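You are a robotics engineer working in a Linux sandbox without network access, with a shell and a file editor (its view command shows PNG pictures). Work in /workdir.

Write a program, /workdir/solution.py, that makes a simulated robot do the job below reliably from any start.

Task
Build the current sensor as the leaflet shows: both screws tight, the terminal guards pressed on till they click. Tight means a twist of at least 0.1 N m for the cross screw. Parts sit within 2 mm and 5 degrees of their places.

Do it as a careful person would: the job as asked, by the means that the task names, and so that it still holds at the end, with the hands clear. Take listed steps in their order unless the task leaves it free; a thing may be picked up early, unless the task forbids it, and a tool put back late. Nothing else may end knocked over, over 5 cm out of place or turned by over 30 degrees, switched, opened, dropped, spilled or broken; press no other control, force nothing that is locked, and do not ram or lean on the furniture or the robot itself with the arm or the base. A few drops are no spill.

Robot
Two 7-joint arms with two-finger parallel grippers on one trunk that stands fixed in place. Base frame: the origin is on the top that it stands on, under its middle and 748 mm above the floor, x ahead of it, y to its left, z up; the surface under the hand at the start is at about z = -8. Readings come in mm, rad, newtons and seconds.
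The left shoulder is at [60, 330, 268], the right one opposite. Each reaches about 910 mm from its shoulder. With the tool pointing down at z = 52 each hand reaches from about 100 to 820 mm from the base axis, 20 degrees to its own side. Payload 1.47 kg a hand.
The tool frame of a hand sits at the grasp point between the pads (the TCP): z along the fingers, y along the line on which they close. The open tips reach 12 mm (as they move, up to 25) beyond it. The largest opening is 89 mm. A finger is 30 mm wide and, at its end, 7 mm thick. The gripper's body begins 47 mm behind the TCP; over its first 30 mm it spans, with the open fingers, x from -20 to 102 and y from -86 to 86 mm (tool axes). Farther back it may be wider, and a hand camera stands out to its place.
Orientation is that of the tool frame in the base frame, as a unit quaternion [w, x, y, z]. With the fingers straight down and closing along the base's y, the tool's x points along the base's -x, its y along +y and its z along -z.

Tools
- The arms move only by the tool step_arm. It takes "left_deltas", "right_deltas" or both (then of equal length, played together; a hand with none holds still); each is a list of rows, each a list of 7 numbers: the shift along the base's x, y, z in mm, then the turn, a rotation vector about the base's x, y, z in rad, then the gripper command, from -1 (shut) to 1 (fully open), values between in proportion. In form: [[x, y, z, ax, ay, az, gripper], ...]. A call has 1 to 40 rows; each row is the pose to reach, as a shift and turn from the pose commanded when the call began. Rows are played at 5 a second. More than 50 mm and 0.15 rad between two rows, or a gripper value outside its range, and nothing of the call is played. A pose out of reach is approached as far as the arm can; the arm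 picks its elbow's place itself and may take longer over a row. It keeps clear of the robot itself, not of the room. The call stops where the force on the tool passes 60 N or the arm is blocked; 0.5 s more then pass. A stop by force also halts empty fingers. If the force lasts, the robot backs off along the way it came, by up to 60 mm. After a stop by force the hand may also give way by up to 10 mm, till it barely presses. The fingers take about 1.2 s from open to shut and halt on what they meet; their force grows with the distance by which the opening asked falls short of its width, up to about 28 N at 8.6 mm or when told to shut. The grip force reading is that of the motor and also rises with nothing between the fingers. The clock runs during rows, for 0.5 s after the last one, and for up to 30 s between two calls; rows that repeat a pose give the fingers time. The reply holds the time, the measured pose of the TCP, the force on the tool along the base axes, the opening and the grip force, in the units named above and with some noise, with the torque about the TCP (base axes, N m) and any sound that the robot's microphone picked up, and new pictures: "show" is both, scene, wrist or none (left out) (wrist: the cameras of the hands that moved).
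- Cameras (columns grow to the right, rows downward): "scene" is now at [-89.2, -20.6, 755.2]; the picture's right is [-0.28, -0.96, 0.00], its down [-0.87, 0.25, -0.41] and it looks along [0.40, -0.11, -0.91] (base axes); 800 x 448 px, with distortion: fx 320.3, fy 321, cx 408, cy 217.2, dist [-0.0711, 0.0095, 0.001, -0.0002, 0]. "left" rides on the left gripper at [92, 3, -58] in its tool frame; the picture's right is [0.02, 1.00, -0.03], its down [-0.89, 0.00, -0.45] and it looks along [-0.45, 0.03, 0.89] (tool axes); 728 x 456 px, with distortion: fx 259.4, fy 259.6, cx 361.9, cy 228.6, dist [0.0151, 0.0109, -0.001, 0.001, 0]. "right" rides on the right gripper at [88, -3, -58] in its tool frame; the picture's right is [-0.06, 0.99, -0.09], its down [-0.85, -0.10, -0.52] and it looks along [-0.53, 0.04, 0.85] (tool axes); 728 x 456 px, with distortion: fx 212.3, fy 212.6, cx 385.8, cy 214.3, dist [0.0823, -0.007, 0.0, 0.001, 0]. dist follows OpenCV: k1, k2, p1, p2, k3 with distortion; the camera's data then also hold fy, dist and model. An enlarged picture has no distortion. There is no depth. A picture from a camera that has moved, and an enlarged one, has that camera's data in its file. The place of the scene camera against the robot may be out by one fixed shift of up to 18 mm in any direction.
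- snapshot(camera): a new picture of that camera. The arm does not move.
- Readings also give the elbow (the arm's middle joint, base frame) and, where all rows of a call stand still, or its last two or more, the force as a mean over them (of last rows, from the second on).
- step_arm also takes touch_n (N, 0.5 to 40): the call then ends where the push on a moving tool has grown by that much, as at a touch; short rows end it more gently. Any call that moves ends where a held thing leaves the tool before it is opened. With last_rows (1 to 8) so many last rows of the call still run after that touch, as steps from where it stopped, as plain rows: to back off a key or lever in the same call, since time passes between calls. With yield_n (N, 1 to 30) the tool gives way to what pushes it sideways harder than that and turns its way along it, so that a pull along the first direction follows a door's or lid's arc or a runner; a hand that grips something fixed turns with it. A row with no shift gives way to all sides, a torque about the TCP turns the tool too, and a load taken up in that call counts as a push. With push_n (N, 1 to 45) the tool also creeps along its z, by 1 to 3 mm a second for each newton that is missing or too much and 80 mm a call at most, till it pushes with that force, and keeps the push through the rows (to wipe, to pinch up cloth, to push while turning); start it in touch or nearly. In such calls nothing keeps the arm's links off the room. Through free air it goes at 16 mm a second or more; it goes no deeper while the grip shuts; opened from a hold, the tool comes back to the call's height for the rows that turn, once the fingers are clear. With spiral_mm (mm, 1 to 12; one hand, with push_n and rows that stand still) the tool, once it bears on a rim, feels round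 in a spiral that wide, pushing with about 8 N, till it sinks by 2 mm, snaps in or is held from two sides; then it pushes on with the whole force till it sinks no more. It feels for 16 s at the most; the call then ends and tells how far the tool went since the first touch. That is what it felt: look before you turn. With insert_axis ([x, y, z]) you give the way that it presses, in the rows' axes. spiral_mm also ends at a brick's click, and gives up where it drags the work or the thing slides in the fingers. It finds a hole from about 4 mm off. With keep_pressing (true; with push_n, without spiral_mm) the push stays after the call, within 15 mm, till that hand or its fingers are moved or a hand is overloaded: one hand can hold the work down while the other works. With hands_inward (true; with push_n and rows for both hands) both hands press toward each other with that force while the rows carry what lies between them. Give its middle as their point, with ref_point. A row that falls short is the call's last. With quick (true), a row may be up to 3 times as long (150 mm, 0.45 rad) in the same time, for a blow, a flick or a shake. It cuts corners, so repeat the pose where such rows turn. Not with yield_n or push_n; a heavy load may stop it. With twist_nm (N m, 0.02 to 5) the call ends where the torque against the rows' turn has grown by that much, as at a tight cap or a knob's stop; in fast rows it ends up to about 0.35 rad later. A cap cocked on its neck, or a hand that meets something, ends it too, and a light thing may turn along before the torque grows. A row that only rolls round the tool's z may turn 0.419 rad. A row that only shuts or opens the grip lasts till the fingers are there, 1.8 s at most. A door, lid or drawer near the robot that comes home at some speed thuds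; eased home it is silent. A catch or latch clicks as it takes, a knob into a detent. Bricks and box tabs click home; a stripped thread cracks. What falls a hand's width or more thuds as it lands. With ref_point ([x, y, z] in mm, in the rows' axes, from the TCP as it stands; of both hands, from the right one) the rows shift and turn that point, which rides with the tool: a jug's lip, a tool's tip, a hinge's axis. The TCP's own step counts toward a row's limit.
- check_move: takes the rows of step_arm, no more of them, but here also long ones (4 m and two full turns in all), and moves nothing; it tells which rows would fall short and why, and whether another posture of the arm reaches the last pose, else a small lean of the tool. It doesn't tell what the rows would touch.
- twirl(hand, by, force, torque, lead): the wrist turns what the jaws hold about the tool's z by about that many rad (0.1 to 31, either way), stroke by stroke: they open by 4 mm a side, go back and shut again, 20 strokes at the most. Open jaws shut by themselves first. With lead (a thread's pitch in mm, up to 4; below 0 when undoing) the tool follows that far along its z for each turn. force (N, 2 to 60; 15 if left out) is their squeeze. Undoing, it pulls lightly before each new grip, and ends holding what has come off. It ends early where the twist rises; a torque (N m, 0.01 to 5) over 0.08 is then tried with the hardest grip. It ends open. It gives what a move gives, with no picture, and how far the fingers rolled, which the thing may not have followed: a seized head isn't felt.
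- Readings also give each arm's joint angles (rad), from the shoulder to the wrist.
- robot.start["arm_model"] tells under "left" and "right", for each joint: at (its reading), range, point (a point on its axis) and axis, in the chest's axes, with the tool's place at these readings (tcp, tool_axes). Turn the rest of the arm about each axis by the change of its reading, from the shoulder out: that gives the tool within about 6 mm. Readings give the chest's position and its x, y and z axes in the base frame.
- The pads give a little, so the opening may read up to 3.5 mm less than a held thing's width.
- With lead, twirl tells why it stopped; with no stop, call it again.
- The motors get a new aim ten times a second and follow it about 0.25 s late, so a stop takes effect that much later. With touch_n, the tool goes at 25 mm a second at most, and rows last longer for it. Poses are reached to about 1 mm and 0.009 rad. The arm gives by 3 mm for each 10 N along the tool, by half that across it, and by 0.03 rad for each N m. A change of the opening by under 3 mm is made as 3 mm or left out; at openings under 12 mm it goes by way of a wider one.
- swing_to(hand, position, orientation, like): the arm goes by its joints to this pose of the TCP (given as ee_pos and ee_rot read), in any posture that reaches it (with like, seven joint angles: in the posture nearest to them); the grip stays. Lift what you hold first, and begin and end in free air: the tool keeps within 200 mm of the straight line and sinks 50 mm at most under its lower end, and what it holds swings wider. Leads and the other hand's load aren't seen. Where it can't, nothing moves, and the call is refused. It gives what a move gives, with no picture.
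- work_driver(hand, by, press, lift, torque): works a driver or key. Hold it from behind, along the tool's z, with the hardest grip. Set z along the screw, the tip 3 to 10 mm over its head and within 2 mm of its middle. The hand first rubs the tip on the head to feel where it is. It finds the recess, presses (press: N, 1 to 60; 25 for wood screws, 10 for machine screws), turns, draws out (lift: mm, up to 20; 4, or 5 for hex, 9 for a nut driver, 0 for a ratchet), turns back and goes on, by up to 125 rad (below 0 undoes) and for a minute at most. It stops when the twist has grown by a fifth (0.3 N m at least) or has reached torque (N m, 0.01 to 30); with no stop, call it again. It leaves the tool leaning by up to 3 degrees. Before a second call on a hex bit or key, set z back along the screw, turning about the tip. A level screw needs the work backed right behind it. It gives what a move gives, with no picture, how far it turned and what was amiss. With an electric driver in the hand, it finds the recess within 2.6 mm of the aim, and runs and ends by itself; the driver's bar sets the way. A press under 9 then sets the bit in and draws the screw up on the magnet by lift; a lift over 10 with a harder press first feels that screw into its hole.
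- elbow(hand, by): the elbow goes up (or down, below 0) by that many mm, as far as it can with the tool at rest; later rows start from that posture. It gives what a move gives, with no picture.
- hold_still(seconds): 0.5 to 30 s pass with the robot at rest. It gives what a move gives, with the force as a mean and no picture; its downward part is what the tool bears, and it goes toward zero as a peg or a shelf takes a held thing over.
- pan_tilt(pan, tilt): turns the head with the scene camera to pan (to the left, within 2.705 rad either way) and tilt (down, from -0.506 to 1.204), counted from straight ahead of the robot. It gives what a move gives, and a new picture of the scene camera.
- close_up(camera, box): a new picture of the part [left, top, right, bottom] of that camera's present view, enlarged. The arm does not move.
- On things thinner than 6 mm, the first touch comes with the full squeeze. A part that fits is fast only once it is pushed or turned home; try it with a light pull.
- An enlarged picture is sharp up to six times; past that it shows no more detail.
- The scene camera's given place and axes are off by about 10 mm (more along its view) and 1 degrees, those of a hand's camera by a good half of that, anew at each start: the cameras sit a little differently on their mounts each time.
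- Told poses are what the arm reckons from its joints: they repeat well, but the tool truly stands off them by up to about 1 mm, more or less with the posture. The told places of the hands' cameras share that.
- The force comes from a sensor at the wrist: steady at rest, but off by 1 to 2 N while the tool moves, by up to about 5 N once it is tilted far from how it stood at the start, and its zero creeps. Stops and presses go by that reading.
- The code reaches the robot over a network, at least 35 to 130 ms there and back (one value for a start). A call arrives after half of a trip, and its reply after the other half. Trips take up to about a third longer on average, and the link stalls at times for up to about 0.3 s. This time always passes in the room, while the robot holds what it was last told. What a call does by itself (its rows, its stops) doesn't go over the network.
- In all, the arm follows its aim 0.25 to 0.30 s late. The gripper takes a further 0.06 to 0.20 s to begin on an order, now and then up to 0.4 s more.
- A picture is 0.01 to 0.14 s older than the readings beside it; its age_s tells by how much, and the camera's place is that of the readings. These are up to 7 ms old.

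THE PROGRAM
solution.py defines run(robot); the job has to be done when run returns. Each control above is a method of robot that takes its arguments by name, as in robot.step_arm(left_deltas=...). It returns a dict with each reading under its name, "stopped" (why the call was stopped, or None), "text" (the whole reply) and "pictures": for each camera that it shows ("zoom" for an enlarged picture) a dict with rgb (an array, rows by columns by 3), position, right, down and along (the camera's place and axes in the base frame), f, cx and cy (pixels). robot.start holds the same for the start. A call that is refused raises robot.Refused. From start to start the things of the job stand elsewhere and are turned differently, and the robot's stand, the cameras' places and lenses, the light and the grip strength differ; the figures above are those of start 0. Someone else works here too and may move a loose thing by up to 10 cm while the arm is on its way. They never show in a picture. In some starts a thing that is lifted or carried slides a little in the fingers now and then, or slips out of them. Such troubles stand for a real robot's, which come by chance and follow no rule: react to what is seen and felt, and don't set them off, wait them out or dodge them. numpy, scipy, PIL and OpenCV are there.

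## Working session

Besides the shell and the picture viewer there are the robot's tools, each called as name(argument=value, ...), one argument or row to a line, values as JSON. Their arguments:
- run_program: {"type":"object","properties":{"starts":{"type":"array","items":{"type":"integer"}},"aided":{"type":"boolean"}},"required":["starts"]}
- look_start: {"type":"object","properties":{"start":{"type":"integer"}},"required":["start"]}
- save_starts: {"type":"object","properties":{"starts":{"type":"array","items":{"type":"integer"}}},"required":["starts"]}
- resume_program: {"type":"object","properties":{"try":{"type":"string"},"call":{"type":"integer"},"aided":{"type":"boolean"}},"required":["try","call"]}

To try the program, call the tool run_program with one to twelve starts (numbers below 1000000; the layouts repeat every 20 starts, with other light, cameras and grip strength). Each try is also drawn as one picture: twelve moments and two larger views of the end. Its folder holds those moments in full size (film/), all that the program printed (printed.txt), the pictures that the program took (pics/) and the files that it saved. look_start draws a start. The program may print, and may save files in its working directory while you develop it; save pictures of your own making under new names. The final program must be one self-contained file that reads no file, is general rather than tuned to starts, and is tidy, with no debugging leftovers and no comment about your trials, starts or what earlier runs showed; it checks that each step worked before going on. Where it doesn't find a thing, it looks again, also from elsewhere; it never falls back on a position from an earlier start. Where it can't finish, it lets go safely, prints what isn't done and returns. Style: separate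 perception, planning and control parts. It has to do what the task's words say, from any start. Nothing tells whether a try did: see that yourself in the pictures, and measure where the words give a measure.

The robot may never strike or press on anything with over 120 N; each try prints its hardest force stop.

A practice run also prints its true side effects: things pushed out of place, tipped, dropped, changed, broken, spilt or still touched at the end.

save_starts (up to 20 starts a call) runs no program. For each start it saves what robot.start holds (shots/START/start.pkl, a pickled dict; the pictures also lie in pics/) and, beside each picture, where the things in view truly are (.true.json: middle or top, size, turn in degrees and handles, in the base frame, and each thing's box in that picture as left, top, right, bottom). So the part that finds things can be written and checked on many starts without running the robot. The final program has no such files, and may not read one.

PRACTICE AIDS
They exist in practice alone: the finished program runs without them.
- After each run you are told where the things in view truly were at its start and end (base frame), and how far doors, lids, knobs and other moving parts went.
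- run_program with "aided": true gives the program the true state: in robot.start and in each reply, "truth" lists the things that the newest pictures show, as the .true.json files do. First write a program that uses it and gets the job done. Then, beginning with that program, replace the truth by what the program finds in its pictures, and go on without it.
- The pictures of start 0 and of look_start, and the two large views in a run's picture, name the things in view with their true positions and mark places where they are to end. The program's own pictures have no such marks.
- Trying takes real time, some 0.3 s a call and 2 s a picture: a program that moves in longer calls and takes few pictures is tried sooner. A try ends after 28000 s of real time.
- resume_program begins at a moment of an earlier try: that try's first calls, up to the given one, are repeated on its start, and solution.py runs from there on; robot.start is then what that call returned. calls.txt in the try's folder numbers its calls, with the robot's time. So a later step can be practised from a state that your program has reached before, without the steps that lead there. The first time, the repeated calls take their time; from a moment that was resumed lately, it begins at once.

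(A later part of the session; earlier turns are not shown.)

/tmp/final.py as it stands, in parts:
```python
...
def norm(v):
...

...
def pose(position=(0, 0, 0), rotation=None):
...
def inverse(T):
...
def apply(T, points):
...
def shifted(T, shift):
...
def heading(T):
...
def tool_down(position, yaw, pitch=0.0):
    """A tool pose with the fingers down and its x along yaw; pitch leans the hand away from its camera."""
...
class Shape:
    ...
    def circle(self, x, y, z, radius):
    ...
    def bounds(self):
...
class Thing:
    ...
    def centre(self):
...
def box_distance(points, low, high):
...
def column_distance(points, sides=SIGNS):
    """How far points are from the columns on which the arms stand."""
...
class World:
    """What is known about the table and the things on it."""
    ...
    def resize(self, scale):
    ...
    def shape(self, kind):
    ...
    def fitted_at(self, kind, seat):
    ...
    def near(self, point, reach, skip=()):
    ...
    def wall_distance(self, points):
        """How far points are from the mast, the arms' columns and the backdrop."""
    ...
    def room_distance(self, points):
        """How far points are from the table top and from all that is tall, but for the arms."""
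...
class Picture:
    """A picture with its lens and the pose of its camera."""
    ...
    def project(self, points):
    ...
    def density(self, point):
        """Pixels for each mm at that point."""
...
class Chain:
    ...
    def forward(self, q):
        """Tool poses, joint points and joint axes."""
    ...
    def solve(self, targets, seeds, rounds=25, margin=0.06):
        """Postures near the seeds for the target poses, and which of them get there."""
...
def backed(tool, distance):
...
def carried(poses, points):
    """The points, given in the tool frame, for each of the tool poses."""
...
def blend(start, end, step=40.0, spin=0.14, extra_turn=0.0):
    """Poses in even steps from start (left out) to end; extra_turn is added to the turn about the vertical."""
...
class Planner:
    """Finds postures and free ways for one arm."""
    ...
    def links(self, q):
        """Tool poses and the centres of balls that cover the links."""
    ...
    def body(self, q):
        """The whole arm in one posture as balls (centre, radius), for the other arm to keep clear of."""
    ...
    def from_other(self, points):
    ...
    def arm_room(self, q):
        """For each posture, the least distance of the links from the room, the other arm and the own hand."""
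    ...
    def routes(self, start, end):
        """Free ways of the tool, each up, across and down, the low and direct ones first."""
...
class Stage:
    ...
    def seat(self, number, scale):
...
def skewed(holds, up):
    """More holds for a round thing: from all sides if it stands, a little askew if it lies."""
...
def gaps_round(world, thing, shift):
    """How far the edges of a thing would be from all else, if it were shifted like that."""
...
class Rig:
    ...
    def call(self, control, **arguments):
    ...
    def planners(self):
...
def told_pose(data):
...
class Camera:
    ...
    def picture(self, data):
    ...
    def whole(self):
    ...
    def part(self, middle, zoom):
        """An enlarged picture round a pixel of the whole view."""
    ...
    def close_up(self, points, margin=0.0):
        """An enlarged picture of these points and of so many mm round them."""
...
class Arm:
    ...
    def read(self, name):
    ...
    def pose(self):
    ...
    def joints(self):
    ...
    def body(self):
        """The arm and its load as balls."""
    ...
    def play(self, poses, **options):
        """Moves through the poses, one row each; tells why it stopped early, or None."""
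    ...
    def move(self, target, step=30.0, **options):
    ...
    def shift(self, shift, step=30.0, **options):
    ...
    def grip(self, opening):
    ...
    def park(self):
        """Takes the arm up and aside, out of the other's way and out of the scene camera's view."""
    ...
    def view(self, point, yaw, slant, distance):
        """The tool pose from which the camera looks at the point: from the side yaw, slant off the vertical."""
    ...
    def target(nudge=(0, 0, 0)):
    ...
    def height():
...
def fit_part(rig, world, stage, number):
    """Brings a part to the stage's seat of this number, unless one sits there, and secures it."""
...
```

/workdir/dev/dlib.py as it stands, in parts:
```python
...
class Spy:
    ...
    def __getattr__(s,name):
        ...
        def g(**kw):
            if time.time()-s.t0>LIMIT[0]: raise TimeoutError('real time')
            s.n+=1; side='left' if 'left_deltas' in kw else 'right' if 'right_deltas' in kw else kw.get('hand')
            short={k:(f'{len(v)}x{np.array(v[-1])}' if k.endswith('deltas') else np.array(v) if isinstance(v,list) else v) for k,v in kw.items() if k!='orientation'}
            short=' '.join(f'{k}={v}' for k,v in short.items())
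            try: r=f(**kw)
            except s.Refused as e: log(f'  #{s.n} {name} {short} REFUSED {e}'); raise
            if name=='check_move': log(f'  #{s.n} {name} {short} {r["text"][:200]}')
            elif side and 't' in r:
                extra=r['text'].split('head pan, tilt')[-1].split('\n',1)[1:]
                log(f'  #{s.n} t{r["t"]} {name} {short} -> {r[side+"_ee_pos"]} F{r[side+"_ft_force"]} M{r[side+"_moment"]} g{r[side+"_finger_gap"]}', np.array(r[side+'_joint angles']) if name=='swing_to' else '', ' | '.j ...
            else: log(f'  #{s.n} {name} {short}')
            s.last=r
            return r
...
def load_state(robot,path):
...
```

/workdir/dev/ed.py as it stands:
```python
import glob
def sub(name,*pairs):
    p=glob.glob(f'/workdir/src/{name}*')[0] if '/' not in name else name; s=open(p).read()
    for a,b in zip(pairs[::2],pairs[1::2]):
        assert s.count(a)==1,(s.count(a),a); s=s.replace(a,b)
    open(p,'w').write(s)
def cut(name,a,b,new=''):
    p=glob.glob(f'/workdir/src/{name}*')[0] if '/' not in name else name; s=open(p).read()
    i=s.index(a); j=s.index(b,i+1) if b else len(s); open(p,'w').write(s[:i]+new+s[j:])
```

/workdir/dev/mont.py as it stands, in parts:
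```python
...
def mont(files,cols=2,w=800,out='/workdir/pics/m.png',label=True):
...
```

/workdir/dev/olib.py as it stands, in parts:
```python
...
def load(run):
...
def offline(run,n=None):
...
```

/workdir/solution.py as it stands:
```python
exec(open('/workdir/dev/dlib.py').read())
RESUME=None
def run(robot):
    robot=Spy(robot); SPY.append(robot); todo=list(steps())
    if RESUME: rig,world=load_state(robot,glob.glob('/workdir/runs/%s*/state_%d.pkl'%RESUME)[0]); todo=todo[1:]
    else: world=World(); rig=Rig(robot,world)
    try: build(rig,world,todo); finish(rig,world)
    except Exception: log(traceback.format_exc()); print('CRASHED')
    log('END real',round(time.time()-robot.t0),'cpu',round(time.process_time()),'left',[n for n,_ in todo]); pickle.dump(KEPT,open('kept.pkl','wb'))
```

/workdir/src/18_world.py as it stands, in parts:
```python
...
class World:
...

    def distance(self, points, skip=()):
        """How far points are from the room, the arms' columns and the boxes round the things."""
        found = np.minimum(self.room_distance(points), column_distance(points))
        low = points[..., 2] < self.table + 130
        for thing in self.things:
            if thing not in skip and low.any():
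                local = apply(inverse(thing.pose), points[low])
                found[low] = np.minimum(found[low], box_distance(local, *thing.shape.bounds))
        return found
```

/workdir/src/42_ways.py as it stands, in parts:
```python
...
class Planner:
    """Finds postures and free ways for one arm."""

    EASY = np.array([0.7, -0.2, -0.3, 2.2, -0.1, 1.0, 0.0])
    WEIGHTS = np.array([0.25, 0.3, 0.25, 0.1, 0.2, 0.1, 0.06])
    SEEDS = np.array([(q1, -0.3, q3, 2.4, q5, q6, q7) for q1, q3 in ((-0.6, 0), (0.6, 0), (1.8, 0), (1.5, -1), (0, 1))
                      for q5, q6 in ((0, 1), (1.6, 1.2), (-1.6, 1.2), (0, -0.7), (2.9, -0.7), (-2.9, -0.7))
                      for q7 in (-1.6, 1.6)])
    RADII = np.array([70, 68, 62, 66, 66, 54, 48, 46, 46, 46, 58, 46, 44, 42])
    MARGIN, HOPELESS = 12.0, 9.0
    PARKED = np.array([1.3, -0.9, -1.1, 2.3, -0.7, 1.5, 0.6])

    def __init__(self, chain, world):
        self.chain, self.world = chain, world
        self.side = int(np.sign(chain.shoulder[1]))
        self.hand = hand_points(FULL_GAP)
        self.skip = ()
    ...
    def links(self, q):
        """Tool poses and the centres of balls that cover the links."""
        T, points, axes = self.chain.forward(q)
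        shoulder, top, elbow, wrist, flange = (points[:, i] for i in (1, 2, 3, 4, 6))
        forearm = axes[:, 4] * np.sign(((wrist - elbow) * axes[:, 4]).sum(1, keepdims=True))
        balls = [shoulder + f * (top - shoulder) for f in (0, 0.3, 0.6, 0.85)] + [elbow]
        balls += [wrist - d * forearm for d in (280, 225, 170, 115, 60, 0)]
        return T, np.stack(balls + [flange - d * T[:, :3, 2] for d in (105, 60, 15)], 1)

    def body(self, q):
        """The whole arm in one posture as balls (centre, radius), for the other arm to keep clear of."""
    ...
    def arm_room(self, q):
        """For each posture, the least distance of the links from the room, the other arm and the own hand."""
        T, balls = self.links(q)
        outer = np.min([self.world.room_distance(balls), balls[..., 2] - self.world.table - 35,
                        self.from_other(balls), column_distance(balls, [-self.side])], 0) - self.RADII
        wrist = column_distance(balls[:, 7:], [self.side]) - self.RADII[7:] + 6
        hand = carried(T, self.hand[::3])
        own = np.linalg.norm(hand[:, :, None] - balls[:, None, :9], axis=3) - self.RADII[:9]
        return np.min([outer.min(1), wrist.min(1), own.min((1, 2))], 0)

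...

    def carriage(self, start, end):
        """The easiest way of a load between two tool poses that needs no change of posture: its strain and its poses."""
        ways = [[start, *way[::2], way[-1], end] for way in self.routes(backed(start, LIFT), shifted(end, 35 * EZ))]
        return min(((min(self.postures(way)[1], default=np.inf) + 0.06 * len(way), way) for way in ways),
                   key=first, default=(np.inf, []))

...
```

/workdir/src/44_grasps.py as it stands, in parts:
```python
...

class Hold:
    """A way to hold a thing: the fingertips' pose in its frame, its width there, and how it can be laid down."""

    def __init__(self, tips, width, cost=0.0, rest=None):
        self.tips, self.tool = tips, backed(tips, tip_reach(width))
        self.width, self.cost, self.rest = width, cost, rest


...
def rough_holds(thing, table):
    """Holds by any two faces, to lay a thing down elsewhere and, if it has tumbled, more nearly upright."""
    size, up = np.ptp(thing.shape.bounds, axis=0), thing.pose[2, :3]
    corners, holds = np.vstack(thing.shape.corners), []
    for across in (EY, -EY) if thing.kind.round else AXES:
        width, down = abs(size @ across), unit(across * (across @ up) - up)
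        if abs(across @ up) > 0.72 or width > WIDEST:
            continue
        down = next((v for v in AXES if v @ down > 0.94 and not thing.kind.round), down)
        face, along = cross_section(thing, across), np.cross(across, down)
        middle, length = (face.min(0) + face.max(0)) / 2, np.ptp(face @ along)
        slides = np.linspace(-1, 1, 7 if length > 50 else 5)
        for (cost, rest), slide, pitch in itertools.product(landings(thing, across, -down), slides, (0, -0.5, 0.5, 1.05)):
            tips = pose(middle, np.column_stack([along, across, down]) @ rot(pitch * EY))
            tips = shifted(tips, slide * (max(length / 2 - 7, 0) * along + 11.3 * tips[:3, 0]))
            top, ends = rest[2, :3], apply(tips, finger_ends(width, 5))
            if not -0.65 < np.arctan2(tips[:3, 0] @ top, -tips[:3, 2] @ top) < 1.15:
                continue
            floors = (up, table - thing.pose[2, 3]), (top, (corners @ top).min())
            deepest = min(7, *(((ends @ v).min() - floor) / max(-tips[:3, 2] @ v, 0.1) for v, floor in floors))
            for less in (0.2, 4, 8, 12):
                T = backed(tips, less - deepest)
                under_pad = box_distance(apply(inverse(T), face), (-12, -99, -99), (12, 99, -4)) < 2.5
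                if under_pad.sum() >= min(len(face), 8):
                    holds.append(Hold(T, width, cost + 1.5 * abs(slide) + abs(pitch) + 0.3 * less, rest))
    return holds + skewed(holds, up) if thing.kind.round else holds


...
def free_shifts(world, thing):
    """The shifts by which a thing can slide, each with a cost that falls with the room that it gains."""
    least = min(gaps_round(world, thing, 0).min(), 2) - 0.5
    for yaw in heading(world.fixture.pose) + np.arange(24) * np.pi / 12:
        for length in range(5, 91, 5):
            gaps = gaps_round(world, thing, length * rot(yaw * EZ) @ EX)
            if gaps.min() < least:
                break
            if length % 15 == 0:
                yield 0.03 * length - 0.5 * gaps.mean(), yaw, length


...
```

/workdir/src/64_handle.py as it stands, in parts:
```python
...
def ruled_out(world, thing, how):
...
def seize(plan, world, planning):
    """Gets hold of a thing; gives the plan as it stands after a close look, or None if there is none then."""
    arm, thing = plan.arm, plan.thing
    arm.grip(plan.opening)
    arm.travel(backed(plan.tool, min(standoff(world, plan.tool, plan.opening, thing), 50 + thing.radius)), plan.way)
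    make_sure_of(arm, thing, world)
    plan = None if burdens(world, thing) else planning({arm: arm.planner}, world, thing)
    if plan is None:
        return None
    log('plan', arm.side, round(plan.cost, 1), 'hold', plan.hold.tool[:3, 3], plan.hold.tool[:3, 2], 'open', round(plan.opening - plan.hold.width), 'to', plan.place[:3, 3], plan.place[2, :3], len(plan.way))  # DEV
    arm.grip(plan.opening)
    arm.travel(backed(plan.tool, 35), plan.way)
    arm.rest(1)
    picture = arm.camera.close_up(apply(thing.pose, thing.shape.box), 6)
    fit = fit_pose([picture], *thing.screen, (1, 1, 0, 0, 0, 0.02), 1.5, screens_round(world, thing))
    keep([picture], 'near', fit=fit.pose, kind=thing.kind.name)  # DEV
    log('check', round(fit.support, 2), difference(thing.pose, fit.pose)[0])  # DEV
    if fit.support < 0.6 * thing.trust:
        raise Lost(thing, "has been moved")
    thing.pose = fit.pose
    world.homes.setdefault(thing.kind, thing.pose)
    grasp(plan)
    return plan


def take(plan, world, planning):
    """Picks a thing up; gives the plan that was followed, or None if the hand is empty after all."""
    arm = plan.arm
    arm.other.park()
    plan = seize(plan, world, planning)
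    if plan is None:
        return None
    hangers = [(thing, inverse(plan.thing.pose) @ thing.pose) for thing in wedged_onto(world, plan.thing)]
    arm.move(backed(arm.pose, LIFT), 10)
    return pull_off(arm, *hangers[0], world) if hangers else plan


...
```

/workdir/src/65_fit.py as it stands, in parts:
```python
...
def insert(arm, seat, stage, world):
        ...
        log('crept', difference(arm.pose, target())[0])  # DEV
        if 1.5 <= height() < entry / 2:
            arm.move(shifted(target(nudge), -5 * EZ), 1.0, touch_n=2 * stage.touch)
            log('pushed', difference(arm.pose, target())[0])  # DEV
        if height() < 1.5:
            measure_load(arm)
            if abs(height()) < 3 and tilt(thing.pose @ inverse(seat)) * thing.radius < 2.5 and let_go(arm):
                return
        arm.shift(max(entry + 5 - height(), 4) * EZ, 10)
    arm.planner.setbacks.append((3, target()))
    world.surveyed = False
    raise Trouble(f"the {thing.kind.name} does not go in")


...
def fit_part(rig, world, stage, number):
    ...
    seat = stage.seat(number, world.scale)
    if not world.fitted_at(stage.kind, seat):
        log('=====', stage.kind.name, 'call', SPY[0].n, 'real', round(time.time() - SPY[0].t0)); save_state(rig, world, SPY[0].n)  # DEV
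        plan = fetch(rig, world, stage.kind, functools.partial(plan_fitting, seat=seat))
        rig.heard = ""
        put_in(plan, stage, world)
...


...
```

```bash
cd /workdir; cat dev/olib.py | sed -n '/def offline/,$p' | head -40; ls runs/042_start164/ runs/042_start164/film; sed -n '1020,1028p' runs/042_start164/calls.txt | cut -c1-300; grep "swing_to hand=left" runs/042_start164/log.txt | awk '{n=substr($1,2)+0; if(n>900&&n<1030) print}' | cut -c1-250
```

```text
def offline(run,n=None):
    fs=sorted(glob.glob(f'/workdir/runs/{run}*/state_*'),key=lambda f:int(f.split('_')[-1][:-4])); f=fs[1] if n is None else min(fs,key=lambda f:abs(int(f.split('_')[-1][:-4])-n))
    st=pickle.load(open(f,'rb')); world=make_world(st)
    class R: start=st['start']
    rig=Rig(R,world)
    for c,(t,e) in zip((rig.scene,*[a.camera for a in rig.arms]),st['cams']): c.told,c.error=t,e
    return rig,world
def rebackdrop(run,world):
    D=pickle.load(open(glob.glob(f'/workdir/runs/{run}*/kept.pkl')[0],'rb'))
    world.backdrop=find_backdrop(PlanView(unpack(next(d for d in D if d['label']=='survey')),(-80,-660),(700,660),world.table+7,2.0),world)
runs/042_start164/:
calls.txt
film
film.png
kept
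kept.pkl
log.txt
printed.txt
solution.py
state_1026.pkl
state_1090.pkl
state_1237.pkl
state_1262.pkl
state_1382.pkl
state_188.pkl
state_255.pkl
state_298.pkl
state_327.pkl
state_407.pkl
state_451.pkl
state_498.pkl
state_51.pkl
state_544.pkl
state_587.pkl
state_631.pkl
state_654.pkl
state_799.pkl
state_841.pkl
state_884.pkl
state_910.pkl
state_96.pkl
state_993.pkl

runs/042_start164/film:
00_0s.png
01_47s.png
02_124s.png
03_227s.png
04_338s.png
05_535s.png
06_862s.png
07_1069s.png
08_1317s.png
09_1698s.png
10_1938s.png
11_2361s.png
1020 1434.6 s check_move
1021 1436.4 s step_arm
1022 1437.6 s step_arm
1023 1438.7 s step_arm
1024 1440.5 s step_arm
1025 1442.0 s step_arm
1026 1443.3 s step_arm
1027 1445.0 s step_arm
1028 1447.8 s swing_to
  #912 t1183.2 swing_to hand=left position=[310. 410. 320.] like=[ 0.92 -1.13 -0.65  2.35 -0.6   1.79  0.46] -> [309.5, 410.3, 319.6] F[0.4, -0.1, -0.4] M[0.04, 0.06, 0.03] g0.0 [ 0.84 -1.09 -0.64  2.35 -0.56  1.74  0.4 ] 
  #1028 t1447.8 swing_to hand=left position=[304.82  -6.49 332.97] like=[ 0.85 -0.    0.11  1.71 -0.04  1.67  0.19] -> [304.9, -6.5, 333.1] F[0.2, -0.5, -1.0] M[0.13, 0.04, 0.03] g20.3 [ 0.76 -0.01  0.2   1.71 -0.03  1.67  0.19] hardest press of base
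  #1029 t1449.8 swing_to hand=left position=[310. 410. 320.] like=[ 0.92 -1.13 -0.65  2.35 -0.6   1.79  0.46] -> [309.8, 409.6, 319.9] F[0.1, -0.3, -1.1] M[0.06, 0.02, 0.03] g20.3 [ 0.85 -1.09 -0.64  2.35 -0.56  1.75  0.41] hardest press of base, tru
```

```bash
cd /workdir; cat > dev/x2.py <<'E'
exec(open('/workdir/dev/dlib.py').read())
import re
def run(robot):
    robot=Spy(robot); SPY.append(robot); world=World(); rig=Rig(robot,world)
    world.fixture.pose = world.base.pose = pose((363, -50, world.table + PLATE_THICKNESS), rot(-QUARTER * EZ))
    for arm in rig.arms[::-1]: arm.park()
    arm=rig.arms[0]; arm.grip(20)
    def go(T):
        way=blend(arm.pose,T); pl=arm.planner; q=arm.joints
        for W in way: q=pl.chain.solve(W,q,6,0.03)[0][0]
        s=arm.play(way); print(T[:3,3].round(),'got',arm.pose[:3,3].round(),'pred',q.round(2),'real',arm.joints.round(2),'room',pl.arm_room(q).round(),pl.arm_room(arm.joints).round(),'elbow',arm.read('elbow'),s)
    yaw=0.0
    go(tool_down((368,22,160),0.2)); go(tool_down((271,-176,150),-0.2)); T=tool_down((271,-176,120),-0.2); go(T)
    T=pose((322,-371,120),rot(np.array([-1.11,0.19,0]))@T[:3,:3]); go(T)
    for p in ((379,-449,120),(321,-451,110),(321,-451,80),(321,-451,60),(321,-451,47),(321,-451,35)): go(pose(p,T[:3,:3]))
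    rig.scene.whole()
    r=rig.call('elbow',hand='left',by=100); print(arm.joints,arm.read('elbow'),arm.pose[:3,3],r['text'][-200:])
    rig.scene.whole()
E
cp solution.py /tmp/sol_dev.py; cp dev/x2.py solution.py
```

```text
(no output)
```

run_program(
  starts=[164],
)

```text
start 164: the program ran to its end; ended at 28 s after 16 calls; force stops 0; side effects: none; picture: runs/043_start164/film.png
truly, at the start (base frame, mm): steel core middle [246.0, -89.0, 5.0], turned -21.0 degrees; copper bar middle [520.0, 245.0, -5.0], turned -98.0 degrees; sensing block middle [143.0, -114.0, 0.0], turned 162.0 degrees; steel core middle [278.0, 60.0, 5.0], turned -30.0 degrees; copper bar middle [347.0, 208.0, -5.0], turned -115.0 degrees; sensing block middle [404.0, 316.0, 0.0], turned -165.0 degrees; steel core middle [192.0, -102.0, 5.0], turned 32.0 degrees; copper bar middle [425.0, 124.0, 7.0], turned -75.0 degrees; sensing block middle [461.0, 61.0, 0.0], turned -81.0 degrees; long circuit board middle [23.0, -161.0, 3.0], turned 107.0 degrees; sensor hood middle [499.0, -375.0, 5.0], turned -98.0 degrees; cross screw middle [272.0, -200.0, -3.0], turned -156.0 degrees; terminal guard middle [150.0, -263.0, 0.0], turned -79.0 degrees; cross screw middle [316.0, 97.0, -3.0], turned -20.0 degrees; terminal guard middle [366.0, -182.0, 0.0], turned -12.0 degrees; leaflet middle [631.0, -56.0, 120.0], turned -97.0 degrees
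truly, at the end (base frame, mm): steel core middle [246.0, -89.0, 5.0], turned -21.0 degrees; copper bar middle [520.0, 245.0, -5.0], turned -98.0 degrees; sensing block middle [143.0, -114.0, 0.0], turned 162.0 degrees; steel core middle [278.0, 60.0, 5.0], turned -30.0 degrees; copper bar middle [347.0, 208.0, -5.0], turned -115.0 degrees; sensing block middle [404.0, 316.0, 0.0], turned -165.0 degrees; steel core middle [192.0, -102.0, 5.0], turned 32.0 degrees; copper bar middle [425.0, 124.0, 7.0], turned -75.0 degrees; sensing block middle [461.0, 61.0, 0.0], turned -81.0 degrees; long circuit board middle [23.0, -161.0, 3.0], turned 107.0 degrees; sensor hood middle [499.0, -375.0, 5.0], turned -98.0 degrees; cross screw middle [272.0, -200.0, -3.0], turned -156.0 degrees; terminal guard middle [150.0, -263.0, 0.0], turned -79.0 degrees; cross screw middle [316.0, 97.0, -3.0], turned -20.0 degrees; terminal guard middle [366.0, -182.0, 0.0], turned -12.0 degrees; cross screwdriver middle [485.0, -155.0, 8.0], turned -93.0 degrees
[368.  22. 160.] got [368.  22. 160.] pred [ 1.36 -0.03 -0.57  2.28 -0.02  0.89  1.  ] real [ 1.31 -0.03 -0.52  2.28 -0.01  0.9   1.  ] room [144.] [144.] elbow [ 95.  299.8 561.9] None
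[ 271. -176.  150.] got [ 272. -176.  150.] pred [ 1.46  0.35 -0.32  1.84  0.13  0.97  0.89] real [ 1.48  0.35 -0.34  1.84  0.13  0.96  0.89] room [101.] [102.] elbow [ 91.  184.9 526. ] None
[ 271. -176.  120.] got [ 270. -176.  120.] pred [ 1.47  0.4  -0.33  1.87  0.16  0.9   0.87] real [ 1.46  0.39 -0.32  1.87  0.16  0.9   0.87] room [99.] [100.] elbow [ 93.1 174.9 520.1] None
[ 322. -371.  120.] got [ 323. -372.  121.] pred [ 0.75  0.85  0.54  1.52  1.68  0.33 -0.8 ] real [ 0.77  0.83  0.5   1.52  1.7   0.34 -0.79] room [114.] [113.] elbow [220.  139.2 431. ] None
[ 379. -449.  120.] got [ 378. -448.  119.] pred [ 0.96  1.15  0.3   0.97  1.27  0.44 -0.27] real [ 0.96  1.14  0.29  0.97  1.26  0.46 -0.26] room [82.] [83.] elbow [211.2  85.  344. ] None
[ 321. -451.  110.] got [ 321. -451.  110.] pred [ 0.97  1.08  0.4   1.12  1.41  0.32 -0.45] real [ 0.96  1.08  0.42  1.12  1.41  0.31 -0.46] room [74.] [74.] elbow [203.   86.  363.1] None
[ 321. -451.   80.] got [ 321. -451.   81.] pred [ 0.97  1.15  0.43  1.08  1.43  0.31 -0.52] real [ 0.96  1.15  0.44  1.08  1.44  0.31 -0.52] room [79.] [80.] elbow [205.9  81.9 344. ] None
[ 321. -451.   60.] got [ 322. -452.   62.] pred [ 0.96  1.2   0.44  1.05  1.44  0.31 -0.55] real [ 0.96  1.2   0.45  1.04  1.44  0.31 -0.56] room [59.] [60.] elbow [208.1  79.1 330.1] None
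[ 321. -451.   47.] got [ 320. -450.   45.] pred [ 0.96  1.23  0.45  1.02  1.45  0.31 -0.58] real [ 0.98  1.22  0.42  1.02  1.49  0.32 -0.59] room [46.] [45.] elbow [205.   76.  322.1] None
[ 321. -451.   35.] got [ 320. -451.   34.] pred [ 0.99  1.25  0.41  1.    1.49  0.33 -0.6 ] real [ 0.99  1.26  0.42  1.    1.49  0.32 -0.59] room [34.] [32.] elbow [203.9  73.1 313. ] None
[ 1.07  1.23  0.25  0.99  1.63  0.4  -0.59] [191.   67.  316.9] [ 319.8 -451.3   33.4] 0.635, 2.354, -0.564, 1.747, 0.403]
right_elbow: [-76.0, -530.1, 441.9]
chest position: [0.0, 0.1, 268.0]
chest axes: [[1.0, 0.0, 0.0], [0.0, 1.0, 0.0], [0.0, 0.0, 1.0]]
head pan, tilt: [-0.171, 1.14]
```

```bash
cd /workdir; cat > solution.py <<'E'
exec(open('/workdir/dev/dlib.py').read())
def run(robot):
    robot=Spy(robot); SPY.append(robot)
    rig,world=load_state(robot,'/workdir/runs/042_start164/state_993.pkl')
    arm=rig.arms[0]; arm.opening=0; pl=arm.planner
    print(arm.pose.round(2),arm.joints,arm.read('elbow'),pl.arm_room(arm.joints)); print(pl.links(arm.joints)[1].round()); print(pl.chain.forward(arm.joints)[1].round())
    p=rig.scene.whole(); cv2.imwrite('/workdir/pics/a.png',p.rgb[...,::-1])
    p=rig.scene.close_up(pl.links(arm.joints)[1][0,4:],80); cv2.imwrite('/workdir/pics/b.png',p.rgb[...,::-1])
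    o=arm.other; o.move(o.view(np.array([200,-50,100.]),-1.0,0.9,520)); cv2.imwrite('/workdir/pics/c.png',o.camera.part(o.camera.lens.size/2,1.6).rgb[...,::-1])
E
```

```text
(no output)
```

resume_program(
  try="042_start164",
  call=1023,
)

```text
start 164: the program ran to its end; ended at 1442 s after 5 calls; force stops 0; side effects: cs screw0 is still touched; cs hood is still touched; picture: runs/044_start164/film.png
truly, at the start (base frame, mm): steel core middle [246.0, -89.0, 5.0], turned -21.0 degrees; copper bar middle [520.0, 245.0, -5.0], turned -98.0 degrees; sensing block middle [143.0, -114.0, 0.0], turned 162.0 degrees; steel core middle [278.0, 60.0, 5.0], turned -30.0 degrees; copper bar middle [347.0, 208.0, -5.0], turned -115.0 degrees; sensing block middle [404.0, 316.0, 0.0], turned -165.0 degrees; steel core middle [192.0, -102.0, 5.0], turned 32.0 degrees; copper bar middle [425.0, 124.0, 7.0], turned -75.0 degrees; sensing block middle [461.0, 61.0, 0.0], turned -81.0 degrees; long circuit board middle [23.0, -161.0, 3.0], turned 107.0 degrees; sensor hood middle [499.0, -375.0, 5.0], turned -98.0 degrees; cross screw middle [272.0, -200.0, -3.0], turned -156.0 degrees; terminal guard middle [150.0, -263.0, 0.0], turned -79.0 degrees; cross screw middle [316.0, 97.0, -3.0], turned -20.0 degrees; terminal guard middle [366.0, -182.0, 0.0], turned -12.0 degrees; leaflet middle [631.0, -56.0, 120.0], turned -97.0 degrees
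truly, at the end (base frame, mm): copper bar middle [356.0, -97.0, 16.0], turned 84.0 degrees; copper bar middle [365.0, -9.0, 16.0], turned 84.0 degrees; sensing block middle [366.0, -9.0, 25.0], turned -95.0 degrees; copper bar middle [361.0, -53.0, 16.0], turned -96.0 degrees; sensing block middle [356.0, -96.0, 25.0], turned 84.0 degrees; sensor hood middle [361.0, -53.0, 31.0], turned -96.0 degrees; terminal guard middle [150.0, -263.0, 0.0], turned -79.0 degrees; cross screw middle [368.0, 20.0, 38.0], turned 35.0 degrees; terminal guard middle [366.0, -182.0, 0.0], turned -12.0 degrees; cross screwdriver middle [485.0, -155.0, 8.0], turned -93.0 degrees; current sensor base middle [361.0, -53.0, 21.0], turned -96.0 degrees
[[  -0.07   -0.99   -0.15  324.7 ]
 [  -0.42    0.16   -0.89 -453.4 ]
 [   0.91   -0.     -0.42   32.8 ]
 [   0.      0.      0.      1.  ]] [ 0.63  1.63  1.13  1.09 -0.42  0.03 -1.01] [267.1 120.1 228.1] [14.49]
[[[  60.  330.  268.]
  [ 131.  278.  263.]
  [ 202.  226.  258.]
  [ 261.  183.  253.]
  [ 267.  120.  228.]
  [ 334.   48.  214.]
  [ 328.   -2.  192.]
  [ 321.  -52.  169.]
  [ 314. -101.  147.]
  [ 307. -151.  125.]
  [ 300. -205.  100.]
  [ 362. -226.  140.]
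  [ 355. -266.  121.]
  [ 349. -306.  102.]]]
[[[  60.  330.  268.]
  [  60.  330.  268.]
  [ 296.  157.  251.]
  [ 267.  120.  228.]
  [ 300. -205.  100.]
  [ 300. -205.  100.]
  [ 346. -320.   96.]]]
```

```bash
cd /workdir; python3 dev/mont.py 2 640 pics/b.png pics/c.png
```

```text
(no output)
```

View /workdir/pics/m.png

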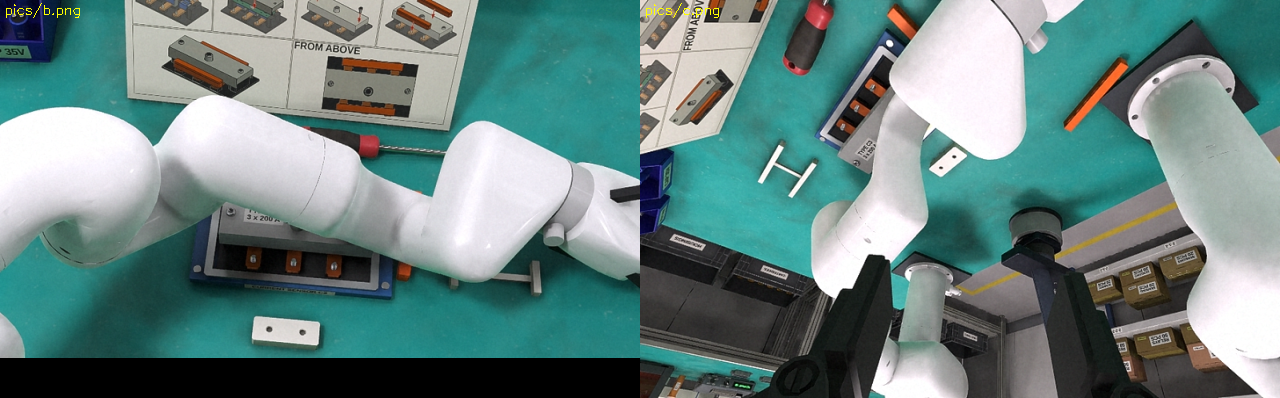

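```bash
cd /workdir; ls runs/044_start164/pics; grep -n "balls\|RADII\|\.body" src/*.py | grep -v "^src/42" ; cat > /tmp/v.py <<'E'
exec(open('/workdir/dev/olib.py').read())
rig,world=offline('042_start164',993); q=np.array([0.63,1.63,1.13,1.09,-0.42,0.03,-1.01])
for a in rig.arms: print(a._planner.chain.forward(q)[2].round(2)[0,[1,3,5]])
E
python3 /tmp/v.py; grep -n "def load" -A8 dev/olib.py
```

```text
1077_scene.json
1077_scene.png
1078_zoom.json
1078_zoom.png
1080_zoom.json
1080_zoom.png
src/20_picture.py:18:        self.screens, self.balls = [], np.zeros((0, 4))
src/20_picture.py:115:    joined.screens, joined.balls = whole.screens, whole.balls
src/26_recognise.py:103:    gaps = cdist(ray, picture.balls[:, :3]) - picture.balls[:, 3]
src/50_control.py:74:        picture.balls = np.vstack([arm.body[:9 if arm is self.arm else None] for arm in self.rig.arms])
src/50_control.py:137:        """The arm and its load as balls."""
src/50_control.py:138:        balls = self._planner.body(self.joints)
src/50_control.py:141:            balls = np.vstack([balls, np.column_stack([centres, np.full(6, 30)])])
src/50_control.py:142:        return balls
src/50_control.py:148:        planner.other = self.other.body
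src/50_control.py:155:        planner.other = other.body(other.home_posture) + (0, 0, 0, 15)
[[ 0.59  0.81  0.  ]
 [ 0.21  0.38 -0.9 ]
 [ 0.59  0.27 -0.77]]
[[-0.59  0.81  0.  ]
 [-0.21  0.38  0.9 ]
 [-0.59  0.27  0.77]]
8:def load(run):
9-    S=pickle.load(open(glob.glob(f'/workdir/runs/{run}*/shots.pkl')[0],'rb')); out=[]
10-    for p in S:
11-        q=Picture(p,campose(p),p['cam']); q.d=p; q.told=q.camera.copy(); q.label=p['name']; out.append(q)
12-    return out
13-def ortho(p,T,hx,hy,res=4,grid=10,gamma=1):
14-    xs=np.arange(-hx*res,hx*res+1)/res; ys=-np.arange(-hy*res,hy*res+1)/res
15-    G=np.stack([*np.meshgrid(xs,ys),np.zeros((len(ys),len(xs)))],-1)
16-    im=p.colours(apply(T,G))[:,:,::-1]; im=(255*(im/255.)**gamma).astype(np.uint8).copy()
```

```bash
cd /workdir; cat > /tmp/v.py <<'E'
exec(open('/workdir/dev/olib.py').read())
import json
rig,world=offline('042_start164',993)
def pic(f):
    d=json.load(open(f+'.json')); d['rgb']=cv2.imread(f+'.png')[...,::-1].copy(); 
    if 'f' not in d: d['f']=d['fx']
    return Picture(d,told_pose(d),'x')
def over(p,arm,q,k=1):
    pl=arm._planner; T,pts,ax=pl.chain.forward(q); b=pl.links(q)[1][0]; im=cv2.resize(p.rgb[...,::-1].copy(),None,fx=k,fy=k)
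    def c(P,r,col): cv2.circle(im,(k*p.project(P)).astype(int).tolist(),int(k*r*p.density(P)),col,1)
    for P,r in zip(b[3:],pl.RADII[3:]): c(P,r,(255,0,0))
    for i,a,d,r in ((10,5,52,44),(9,5,50,42),(8,5,28,42),(4,3,50,56)): c(b[i]+d*ax[0,a],r,(0,0,255))
    return im
q=np.array([0.63,1.63,1.13,1.09,-0.42,0.03,-1.01]); R='/workdir/runs/044_start164/pics/'
ims=[over(pic(R+'1078_zoom'),rig.arms[0],q),over(pic(R+'1080_zoom'),rig.arms[0],q)]
ims.append(over(pic('/workdir/start0/pics/000_scene'),rig.arms[1],np.array([1.285, -0.782, -0.991, 2.3, -0.644, 1.384, -2.545])))
ims.append(over(pic('/workdir/start0/pics/000_scene'),rig.arms[0],np.array([0.531, 0.183, 0.199, 1.471, -0.037, 1.491, -2.414])))
mont(ims,2,700)
E
python3 /tmp/v.py
```

```text
(no output)
```

View /workdir/pics/m.png

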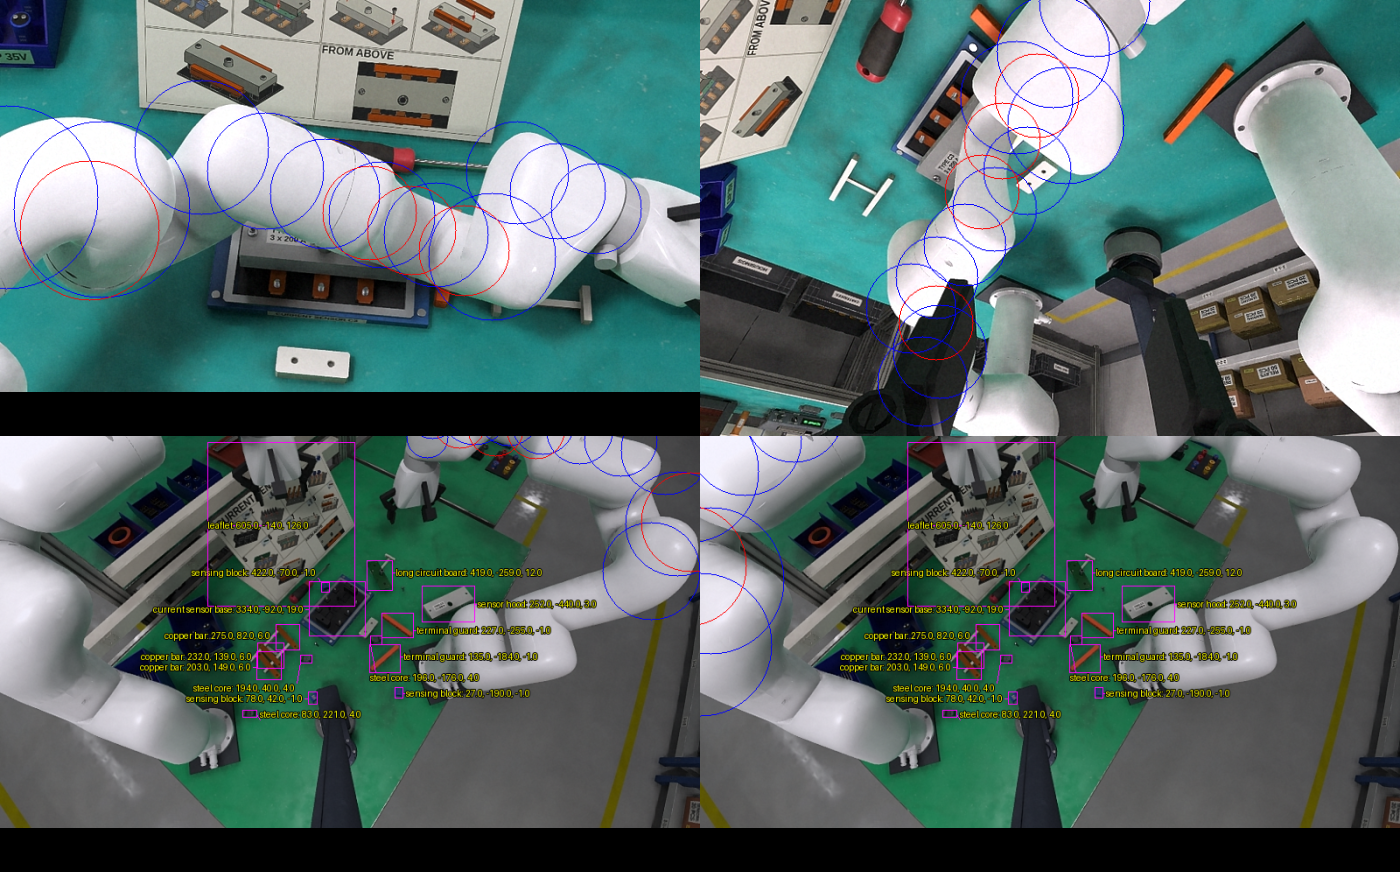

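```bash
cd /workdir; cp /tmp/sol_dev.py solution.py; cat > /tmp/e.py <<'E'
from ed import *
sub('42_ways',
'RADII = np.array([70, 68, 62, 66, 66, 54, 48, 46, 46, 46, 58, 46, 44, 42])',
'RADII = np.array([70, 68, 62, 66, 66, 56, 54, 48, 46, 46, 46, 58, 42, 42, 44, 46, 44, 42])\n    UPPER, FAR_FROM_HAND = 8, 10',
'''        balls = [shoulder + f * (top - shoulder) for f in (0, 0.3, 0.6, 0.85)] + [elbow]
        balls += [wrist - d * forearm for d in (280, 225, 170, 115, 60, 0)]
''','''        balls = [shoulder + f * (top - shoulder) for f in (0, 0.3, 0.6, 0.85)]
        balls += [elbow, elbow + 50 * self.side * axes[:, 3]]
        balls += [wrist - d * forearm for d in (280, 225, 170, 115, 60, 0)]
        balls += [wrist - d * forearm + bulge * self.side * axes[:, 5] for d, bulge in ((115, 28), (60, 50), (0, 52))]
''',
'''        outer = np.min([self.world.room_distance(balls), balls[..., 2] - self.world.table - 35,
                        self.from_other(balls), column_distance(balls, [-self.side])], 0) - self.RADII
        wrist = column_distance(balls[:, 7:], [self.side]) - self.RADII[7:] + 6
        hand = carried(T, self.hand[::3])
        own = np.linalg.norm(hand[:, :, None] - balls[:, None, :9], axis=3) - self.RADII[:9]
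''','''        lower, far = slice(self.UPPER, None), slice(self.FAR_FROM_HAND)
        outer = np.min([self.world.room_distance(balls), self.world.work_distance(balls),
                        self.from_other(balls), column_distance(balls, [-self.side])], 0) - self.RADII
        wrist = column_distance(balls[:, lower], [self.side]) - self.RADII[lower] + 6
        hand = carried(T, self.hand[::3])
        own = np.linalg.norm(hand[:, :, None] - balls[:, None, far], axis=3) - self.RADII[far]
''',
'''    def carriage(self, start, end):''','''    def raised(self, tool):
        """Where the hand goes with what it has gripped: straight up, or back along the fingers if a wall is near."""
        up = shifted(tool, LIFT * EZ)
        return up if self.world.wall_distance(carried(up, self.hand)).min() > 15 else backed(tool, LIFT)

    def carriage(self, start, end):''',
'self.routes(backed(start, LIFT), shifted','self.routes(self.raised(start), shifted')
sub('50_control','''        picture.balls = np.vstack([arm.body[:9 if arm is self.arm else None] for arm in self.rig.arms])
''','''        picture.balls = np.vstack([arm.body[:Planner.FAR_FROM_HAND if arm is self.arm else None]
                                   for arm in self.rig.arms])
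''')
sub('18_world','''    def distance(self, points, skip=()):
        """How far points are from the room, the arms''','''    def work_distance(self, points):
        """How far points are from the space that the parts on the table and the finished sensor may take up."""
        low, high = self.fixture.shape.bounds
        sensor = box_distance(apply(inverse(self.fixture.pose), points), low, (*high[:2], 65))
        return np.minimum(sensor, points[..., 2] - self.table - 35)

    def distance(self, points, skip=()):
        """How far points are from the room, the arms''')
sub('64_handle','arm.move(backed(arm.pose, LIFT), 10)','arm.move(arm.planner.raised(arm.pose), 10)',
'''            return plan
    raise ruled_out(world, things[0], "lies where no hand gets at it")''','''            return plan
    for planner in rig.planners.values():
        planner.setbacks.clear()
    raise ruled_out(world, things[0], "lies where no hand gets at it")''')
sub('65_fit','''        arm.shift(max(entry + 5 - height(), 4) * EZ, 10)
    arm.planner.setbacks.append((3, target()))
    world.surveyed = False
''','''        arm.shift(max((clear if thing.kind is HOOD else entry) + 5 - height(), 4) * EZ, 10)
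    arm.planner.setbacks.append((3, target()))
    world.surveyed = False
    for below, number in underneath(stage, seat, world.scale):
        world.fitted_at(below.kind, below.seat(number, world.scale)).secured = False
''',
'''    if not world.fitted_at(stage.kind, seat):
''','''    if not world.fitted_at(stage.kind, seat):
        for below in underneath(stage, seat, world.scale):
            fit_part(rig, world, *below)
''')
sub('44_grasps','''class Hold:''','''def underneath(stage, seat, scale):
    """The stage before this one and the numbers of its parts on which a part at this seat comes to lie, in pairs."""
    return [(below, number) for below in STAGES[:STAGES.index(stage)][-1:] for number in range(below.kind.count)
            if 1 in (stage.kind.count, below.kind.count) or abs(below.seat(number, scale)[0, 3] - seat[0, 3]) < 5]


class Hold:''',
'''    return holds + skewed(holds, up) if thing.kind.round else holds
''','''    return holds + skewed(holds, up) + endwise_holds(thing, table) if thing.kind.round else holds


def endwise_holds(thing, table):
    """Holds of a lying screw by its two ends, which need no room beside it."""
    if abs(thing.pose[2, 2]) > 0.5:
        return []
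    yaw, lowest = np.arctan2(*thing.pose[1::-1, 2]), apply(thing.pose, np.vstack(thing.shape.corners))[:, 2].min()
    tips = [(tool_down((*thing.centre[:2], max(lowest, table)), yaw + k * QUARTER) @ pose(slide * EX), abs(slide))
            for k in SIGNS for slide in (0, -6, 6, -10, 10, -12, 12)]
    return [Hold(inverse(thing.pose) @ T, np.ptp(thing.shape.bounds[:, 2]), 4 + slide / 6) for T, slide in tips]
''',
'''    least = min(gaps_round(world, thing, 0).min(), 2) - 0.5
    for yaw in heading(world.fixture.pose) + np.arange(24) * np.pi / 12:
        for length in range(5, 91, 5):
            gaps = gaps_round(world, thing, length * rot(yaw * EZ) @ EX)
            if gaps.min() < least:
                break
            if length % 15 == 0:
''','''    now = gaps_round(world, thing, 0)
    for yaw in heading(world.fixture.pose) + np.arange(24) * np.pi / 12:
        for length in range(5, 136, 5):
            gaps = gaps_round(world, thing, length * rot(yaw * EZ) @ EX)
            if gaps.min() < min(now.min(), 2) - 0.5:
                break
            if length % 15 == 0 and gaps.mean() > min(now.mean() + 2, 24):
''')
sub('/workdir/dev/dlib.py',"if name=='swing_to' else ''","if name=='swing_to' or len(kw.get(side+'_deltas',()))>5 else ''")
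E
cd dev; PYTHONPATH=. python3 /tmp/e.py; cd ..; cat dev/t28.py; python3 dev/t28.py 042_start136 811; grep -n "def fixture_shape" -A6 src/16_models.py;  grep -n "def screw_shape" -A12 src/16_models.py; cat dev/tr.sh
```

```text
# t28.py RUN call : moving and pushing plans after a close look
exec(open('/workdir/dev/olib.py').read())
run=sys.argv[1]; n=int(sys.argv[2]); rig,w0=offline(run,n)
D=pickle.load(open(glob.glob(f'/workdir/runs/{run}*/kept.pkl')[0],'rb')); d=min((d for d in D if d['label']=='look'),key=lambda d:abs(d['n']-n))
w=make_world(d['world']); w0.things,w0.base,w0.fixture=w.things,w.base,w.fixture; world=w0
t=min(world.things[2:],key=lambda t:norm(t.pose-d['prior'])); t.pose=d['fit']
t0=time.time(); p=plan_moving(rig.planners,world,t); print(t.kind.name,t.centre,'move',p and (p.arm.side,p.cost,p.tool[:3,:3],p.opening),round(time.time()-t0))
t0=time.time(); p=plan_pushing(rig.planners,world,t); print('push',p and (p.arm.side,p.cost,p.tool[:3,3],p.tool[:3,0],p.place[:3,3]-t.pose[:3,3]),round(time.time()-t0))
screw [429.43 -63.98  -3.9 ] move ('left', np.float64(9.183259123215205), array([[-1.  ,  0.03,  0.  ],
       [ 0.03,  1.  ,  0.  ],
       [ 0.  , -0.  , -1.  ]]), np.float64(25.905547943475003)) 4
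push ('right', np.float64(-8.640490158797423), array([429.9 , -36.77,  20.41]), array([ 0.02,  1.  , -0.  ]), array([  -2.04, -119.98,    0.  ])) 6
32:def fixture_shape():
33-    """The blue plate with its frame; the origin lies on the plate, under the base."""
34-    s = Shape(4.0)
35-    x, y = 87.55, 53.45
36-    s.prism(rectangle(x + 24.5, y + 12.5), -PLATE_THICKNESS, 0, "t")
37-    s.loop(lifted(rectangle(x, y), 4.55))
38-    s.loop(lifted(rectangle(x + 8.82, y + 8.82, chamfer=3.08), 4.55))
117:def screw_shape():
118-    """The origin lies under the head, z points from the tip to the head."""
119-    s = Shape(0.6)
120-    s.cylinder(0, 0, 0, HEAD_HEIGHT - 1, HEAD_RADIUS, edges="sb")
121-    s.cylinder(0, 0, HEAD_HEIGHT - 1, HEAD_HEIGHT, HEAD_RADIUS, 4.07, edges="t")
122-    s.cylinder(0, 0, 1 - SHANK, 0, 2.79, edges="s")
123-    s.cylinder(0, 0, -SHANK, 1 - SHANK, 1.94, 2.79, edges="b")
124-    return s
125-
126-
127-def driver_shape():
128-    """The origin lies at the handle's front end, z points from the tip to the handle, which is flatter along x."""
129-    s = Shape(2.0, roughness=1.0)
#!/bin/bash
# tr.sh RUN : troubles per start
for d in /workdir/runs/$1*; do echo "== $(basename $d) $(grep '^END' $d/log.txt | cut -c1-60)"; grep '^TROUBLE\|Error' $d/log.txt | sed "s/TROUBLE //; s/'//g; s/fit_part, //; s/, /,/g; s/the //g" | cut -c1-${W:-150} | awk '{k=$0; sub(/ call .*/,"",k); n=$NF; if(k==p){printf " %s",n}else{printf "%s  %s", (NR>1?"\n":""), $0}; p=k} END{if(NR)print ""}'; done
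```

```bash
cd /workdir; sed -i 's/cut -c1-60)";/cut -c1-60) $(grep -m1 -o "^  #[0-9]* .*hardest press[^|]*" $d\/log.txt | sed "s\/ t[0-9].*hardest\/ HARDEST\/")";/' dev/tr.sh; dev/tr.sh 042_start164 | head -1; cat dev/x1.py
```

```text
== 042_start164 END real 4864 cpu 641 left []   #1024 HARDEST press of base, trunk or arm so far: 68 N 
exec(open('/workdir/dev/dlib.py').read())
def board(rig,world):
    save_state(rig, world, SPY[0].n)
    p=fetch(rig,world,BOARD,functools.partial(plan_fitting,seat=STAGES[3].seat(0,world.scale))); put_in(p,STAGES[3],world)
def pushit(rig,world):
    t=min(locate(rig,world,SCREW),key=lambda t:norm(t.centre[:2]-(241,77))); save_state(rig, world, SPY[0].n)
    make_sure_of(hover(rig,t),t,world); push(plan_pushing(rig.planners,world,t),world); survey(rig,world)
def moveit(rig,world):
    t=min(locate(rig,world,SCREW),key=lambda t:norm(t.centre[:2]-(241,77))); save_state(rig, world, SPY[0].n)
    make_sure_of(hover(rig,t),t,world); make_way(rig,world,[t]); survey(rig,world)
def run(robot):
    robot=Spy(robot); SPY.append(robot); s=int(os.getcwd().split('start')[-1]); LIMIT[0]=420
    todo=[('prep',prepare),('x',{153:board,173:board,150:pushit,170:moveit}[s])]
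    world=World(); rig=Rig(robot,world)
    try: build(rig,world,todo); finish(rig,world)
    except Exception: log(traceback.format_exc()); print('CRASHED')
    log('END real',round(time.time()-robot.t0),'cpu',round(time.process_time()),'left',[n for n,_ in todo]); pickle.dump(KEPT,open('kept.pkl','wb'))
```

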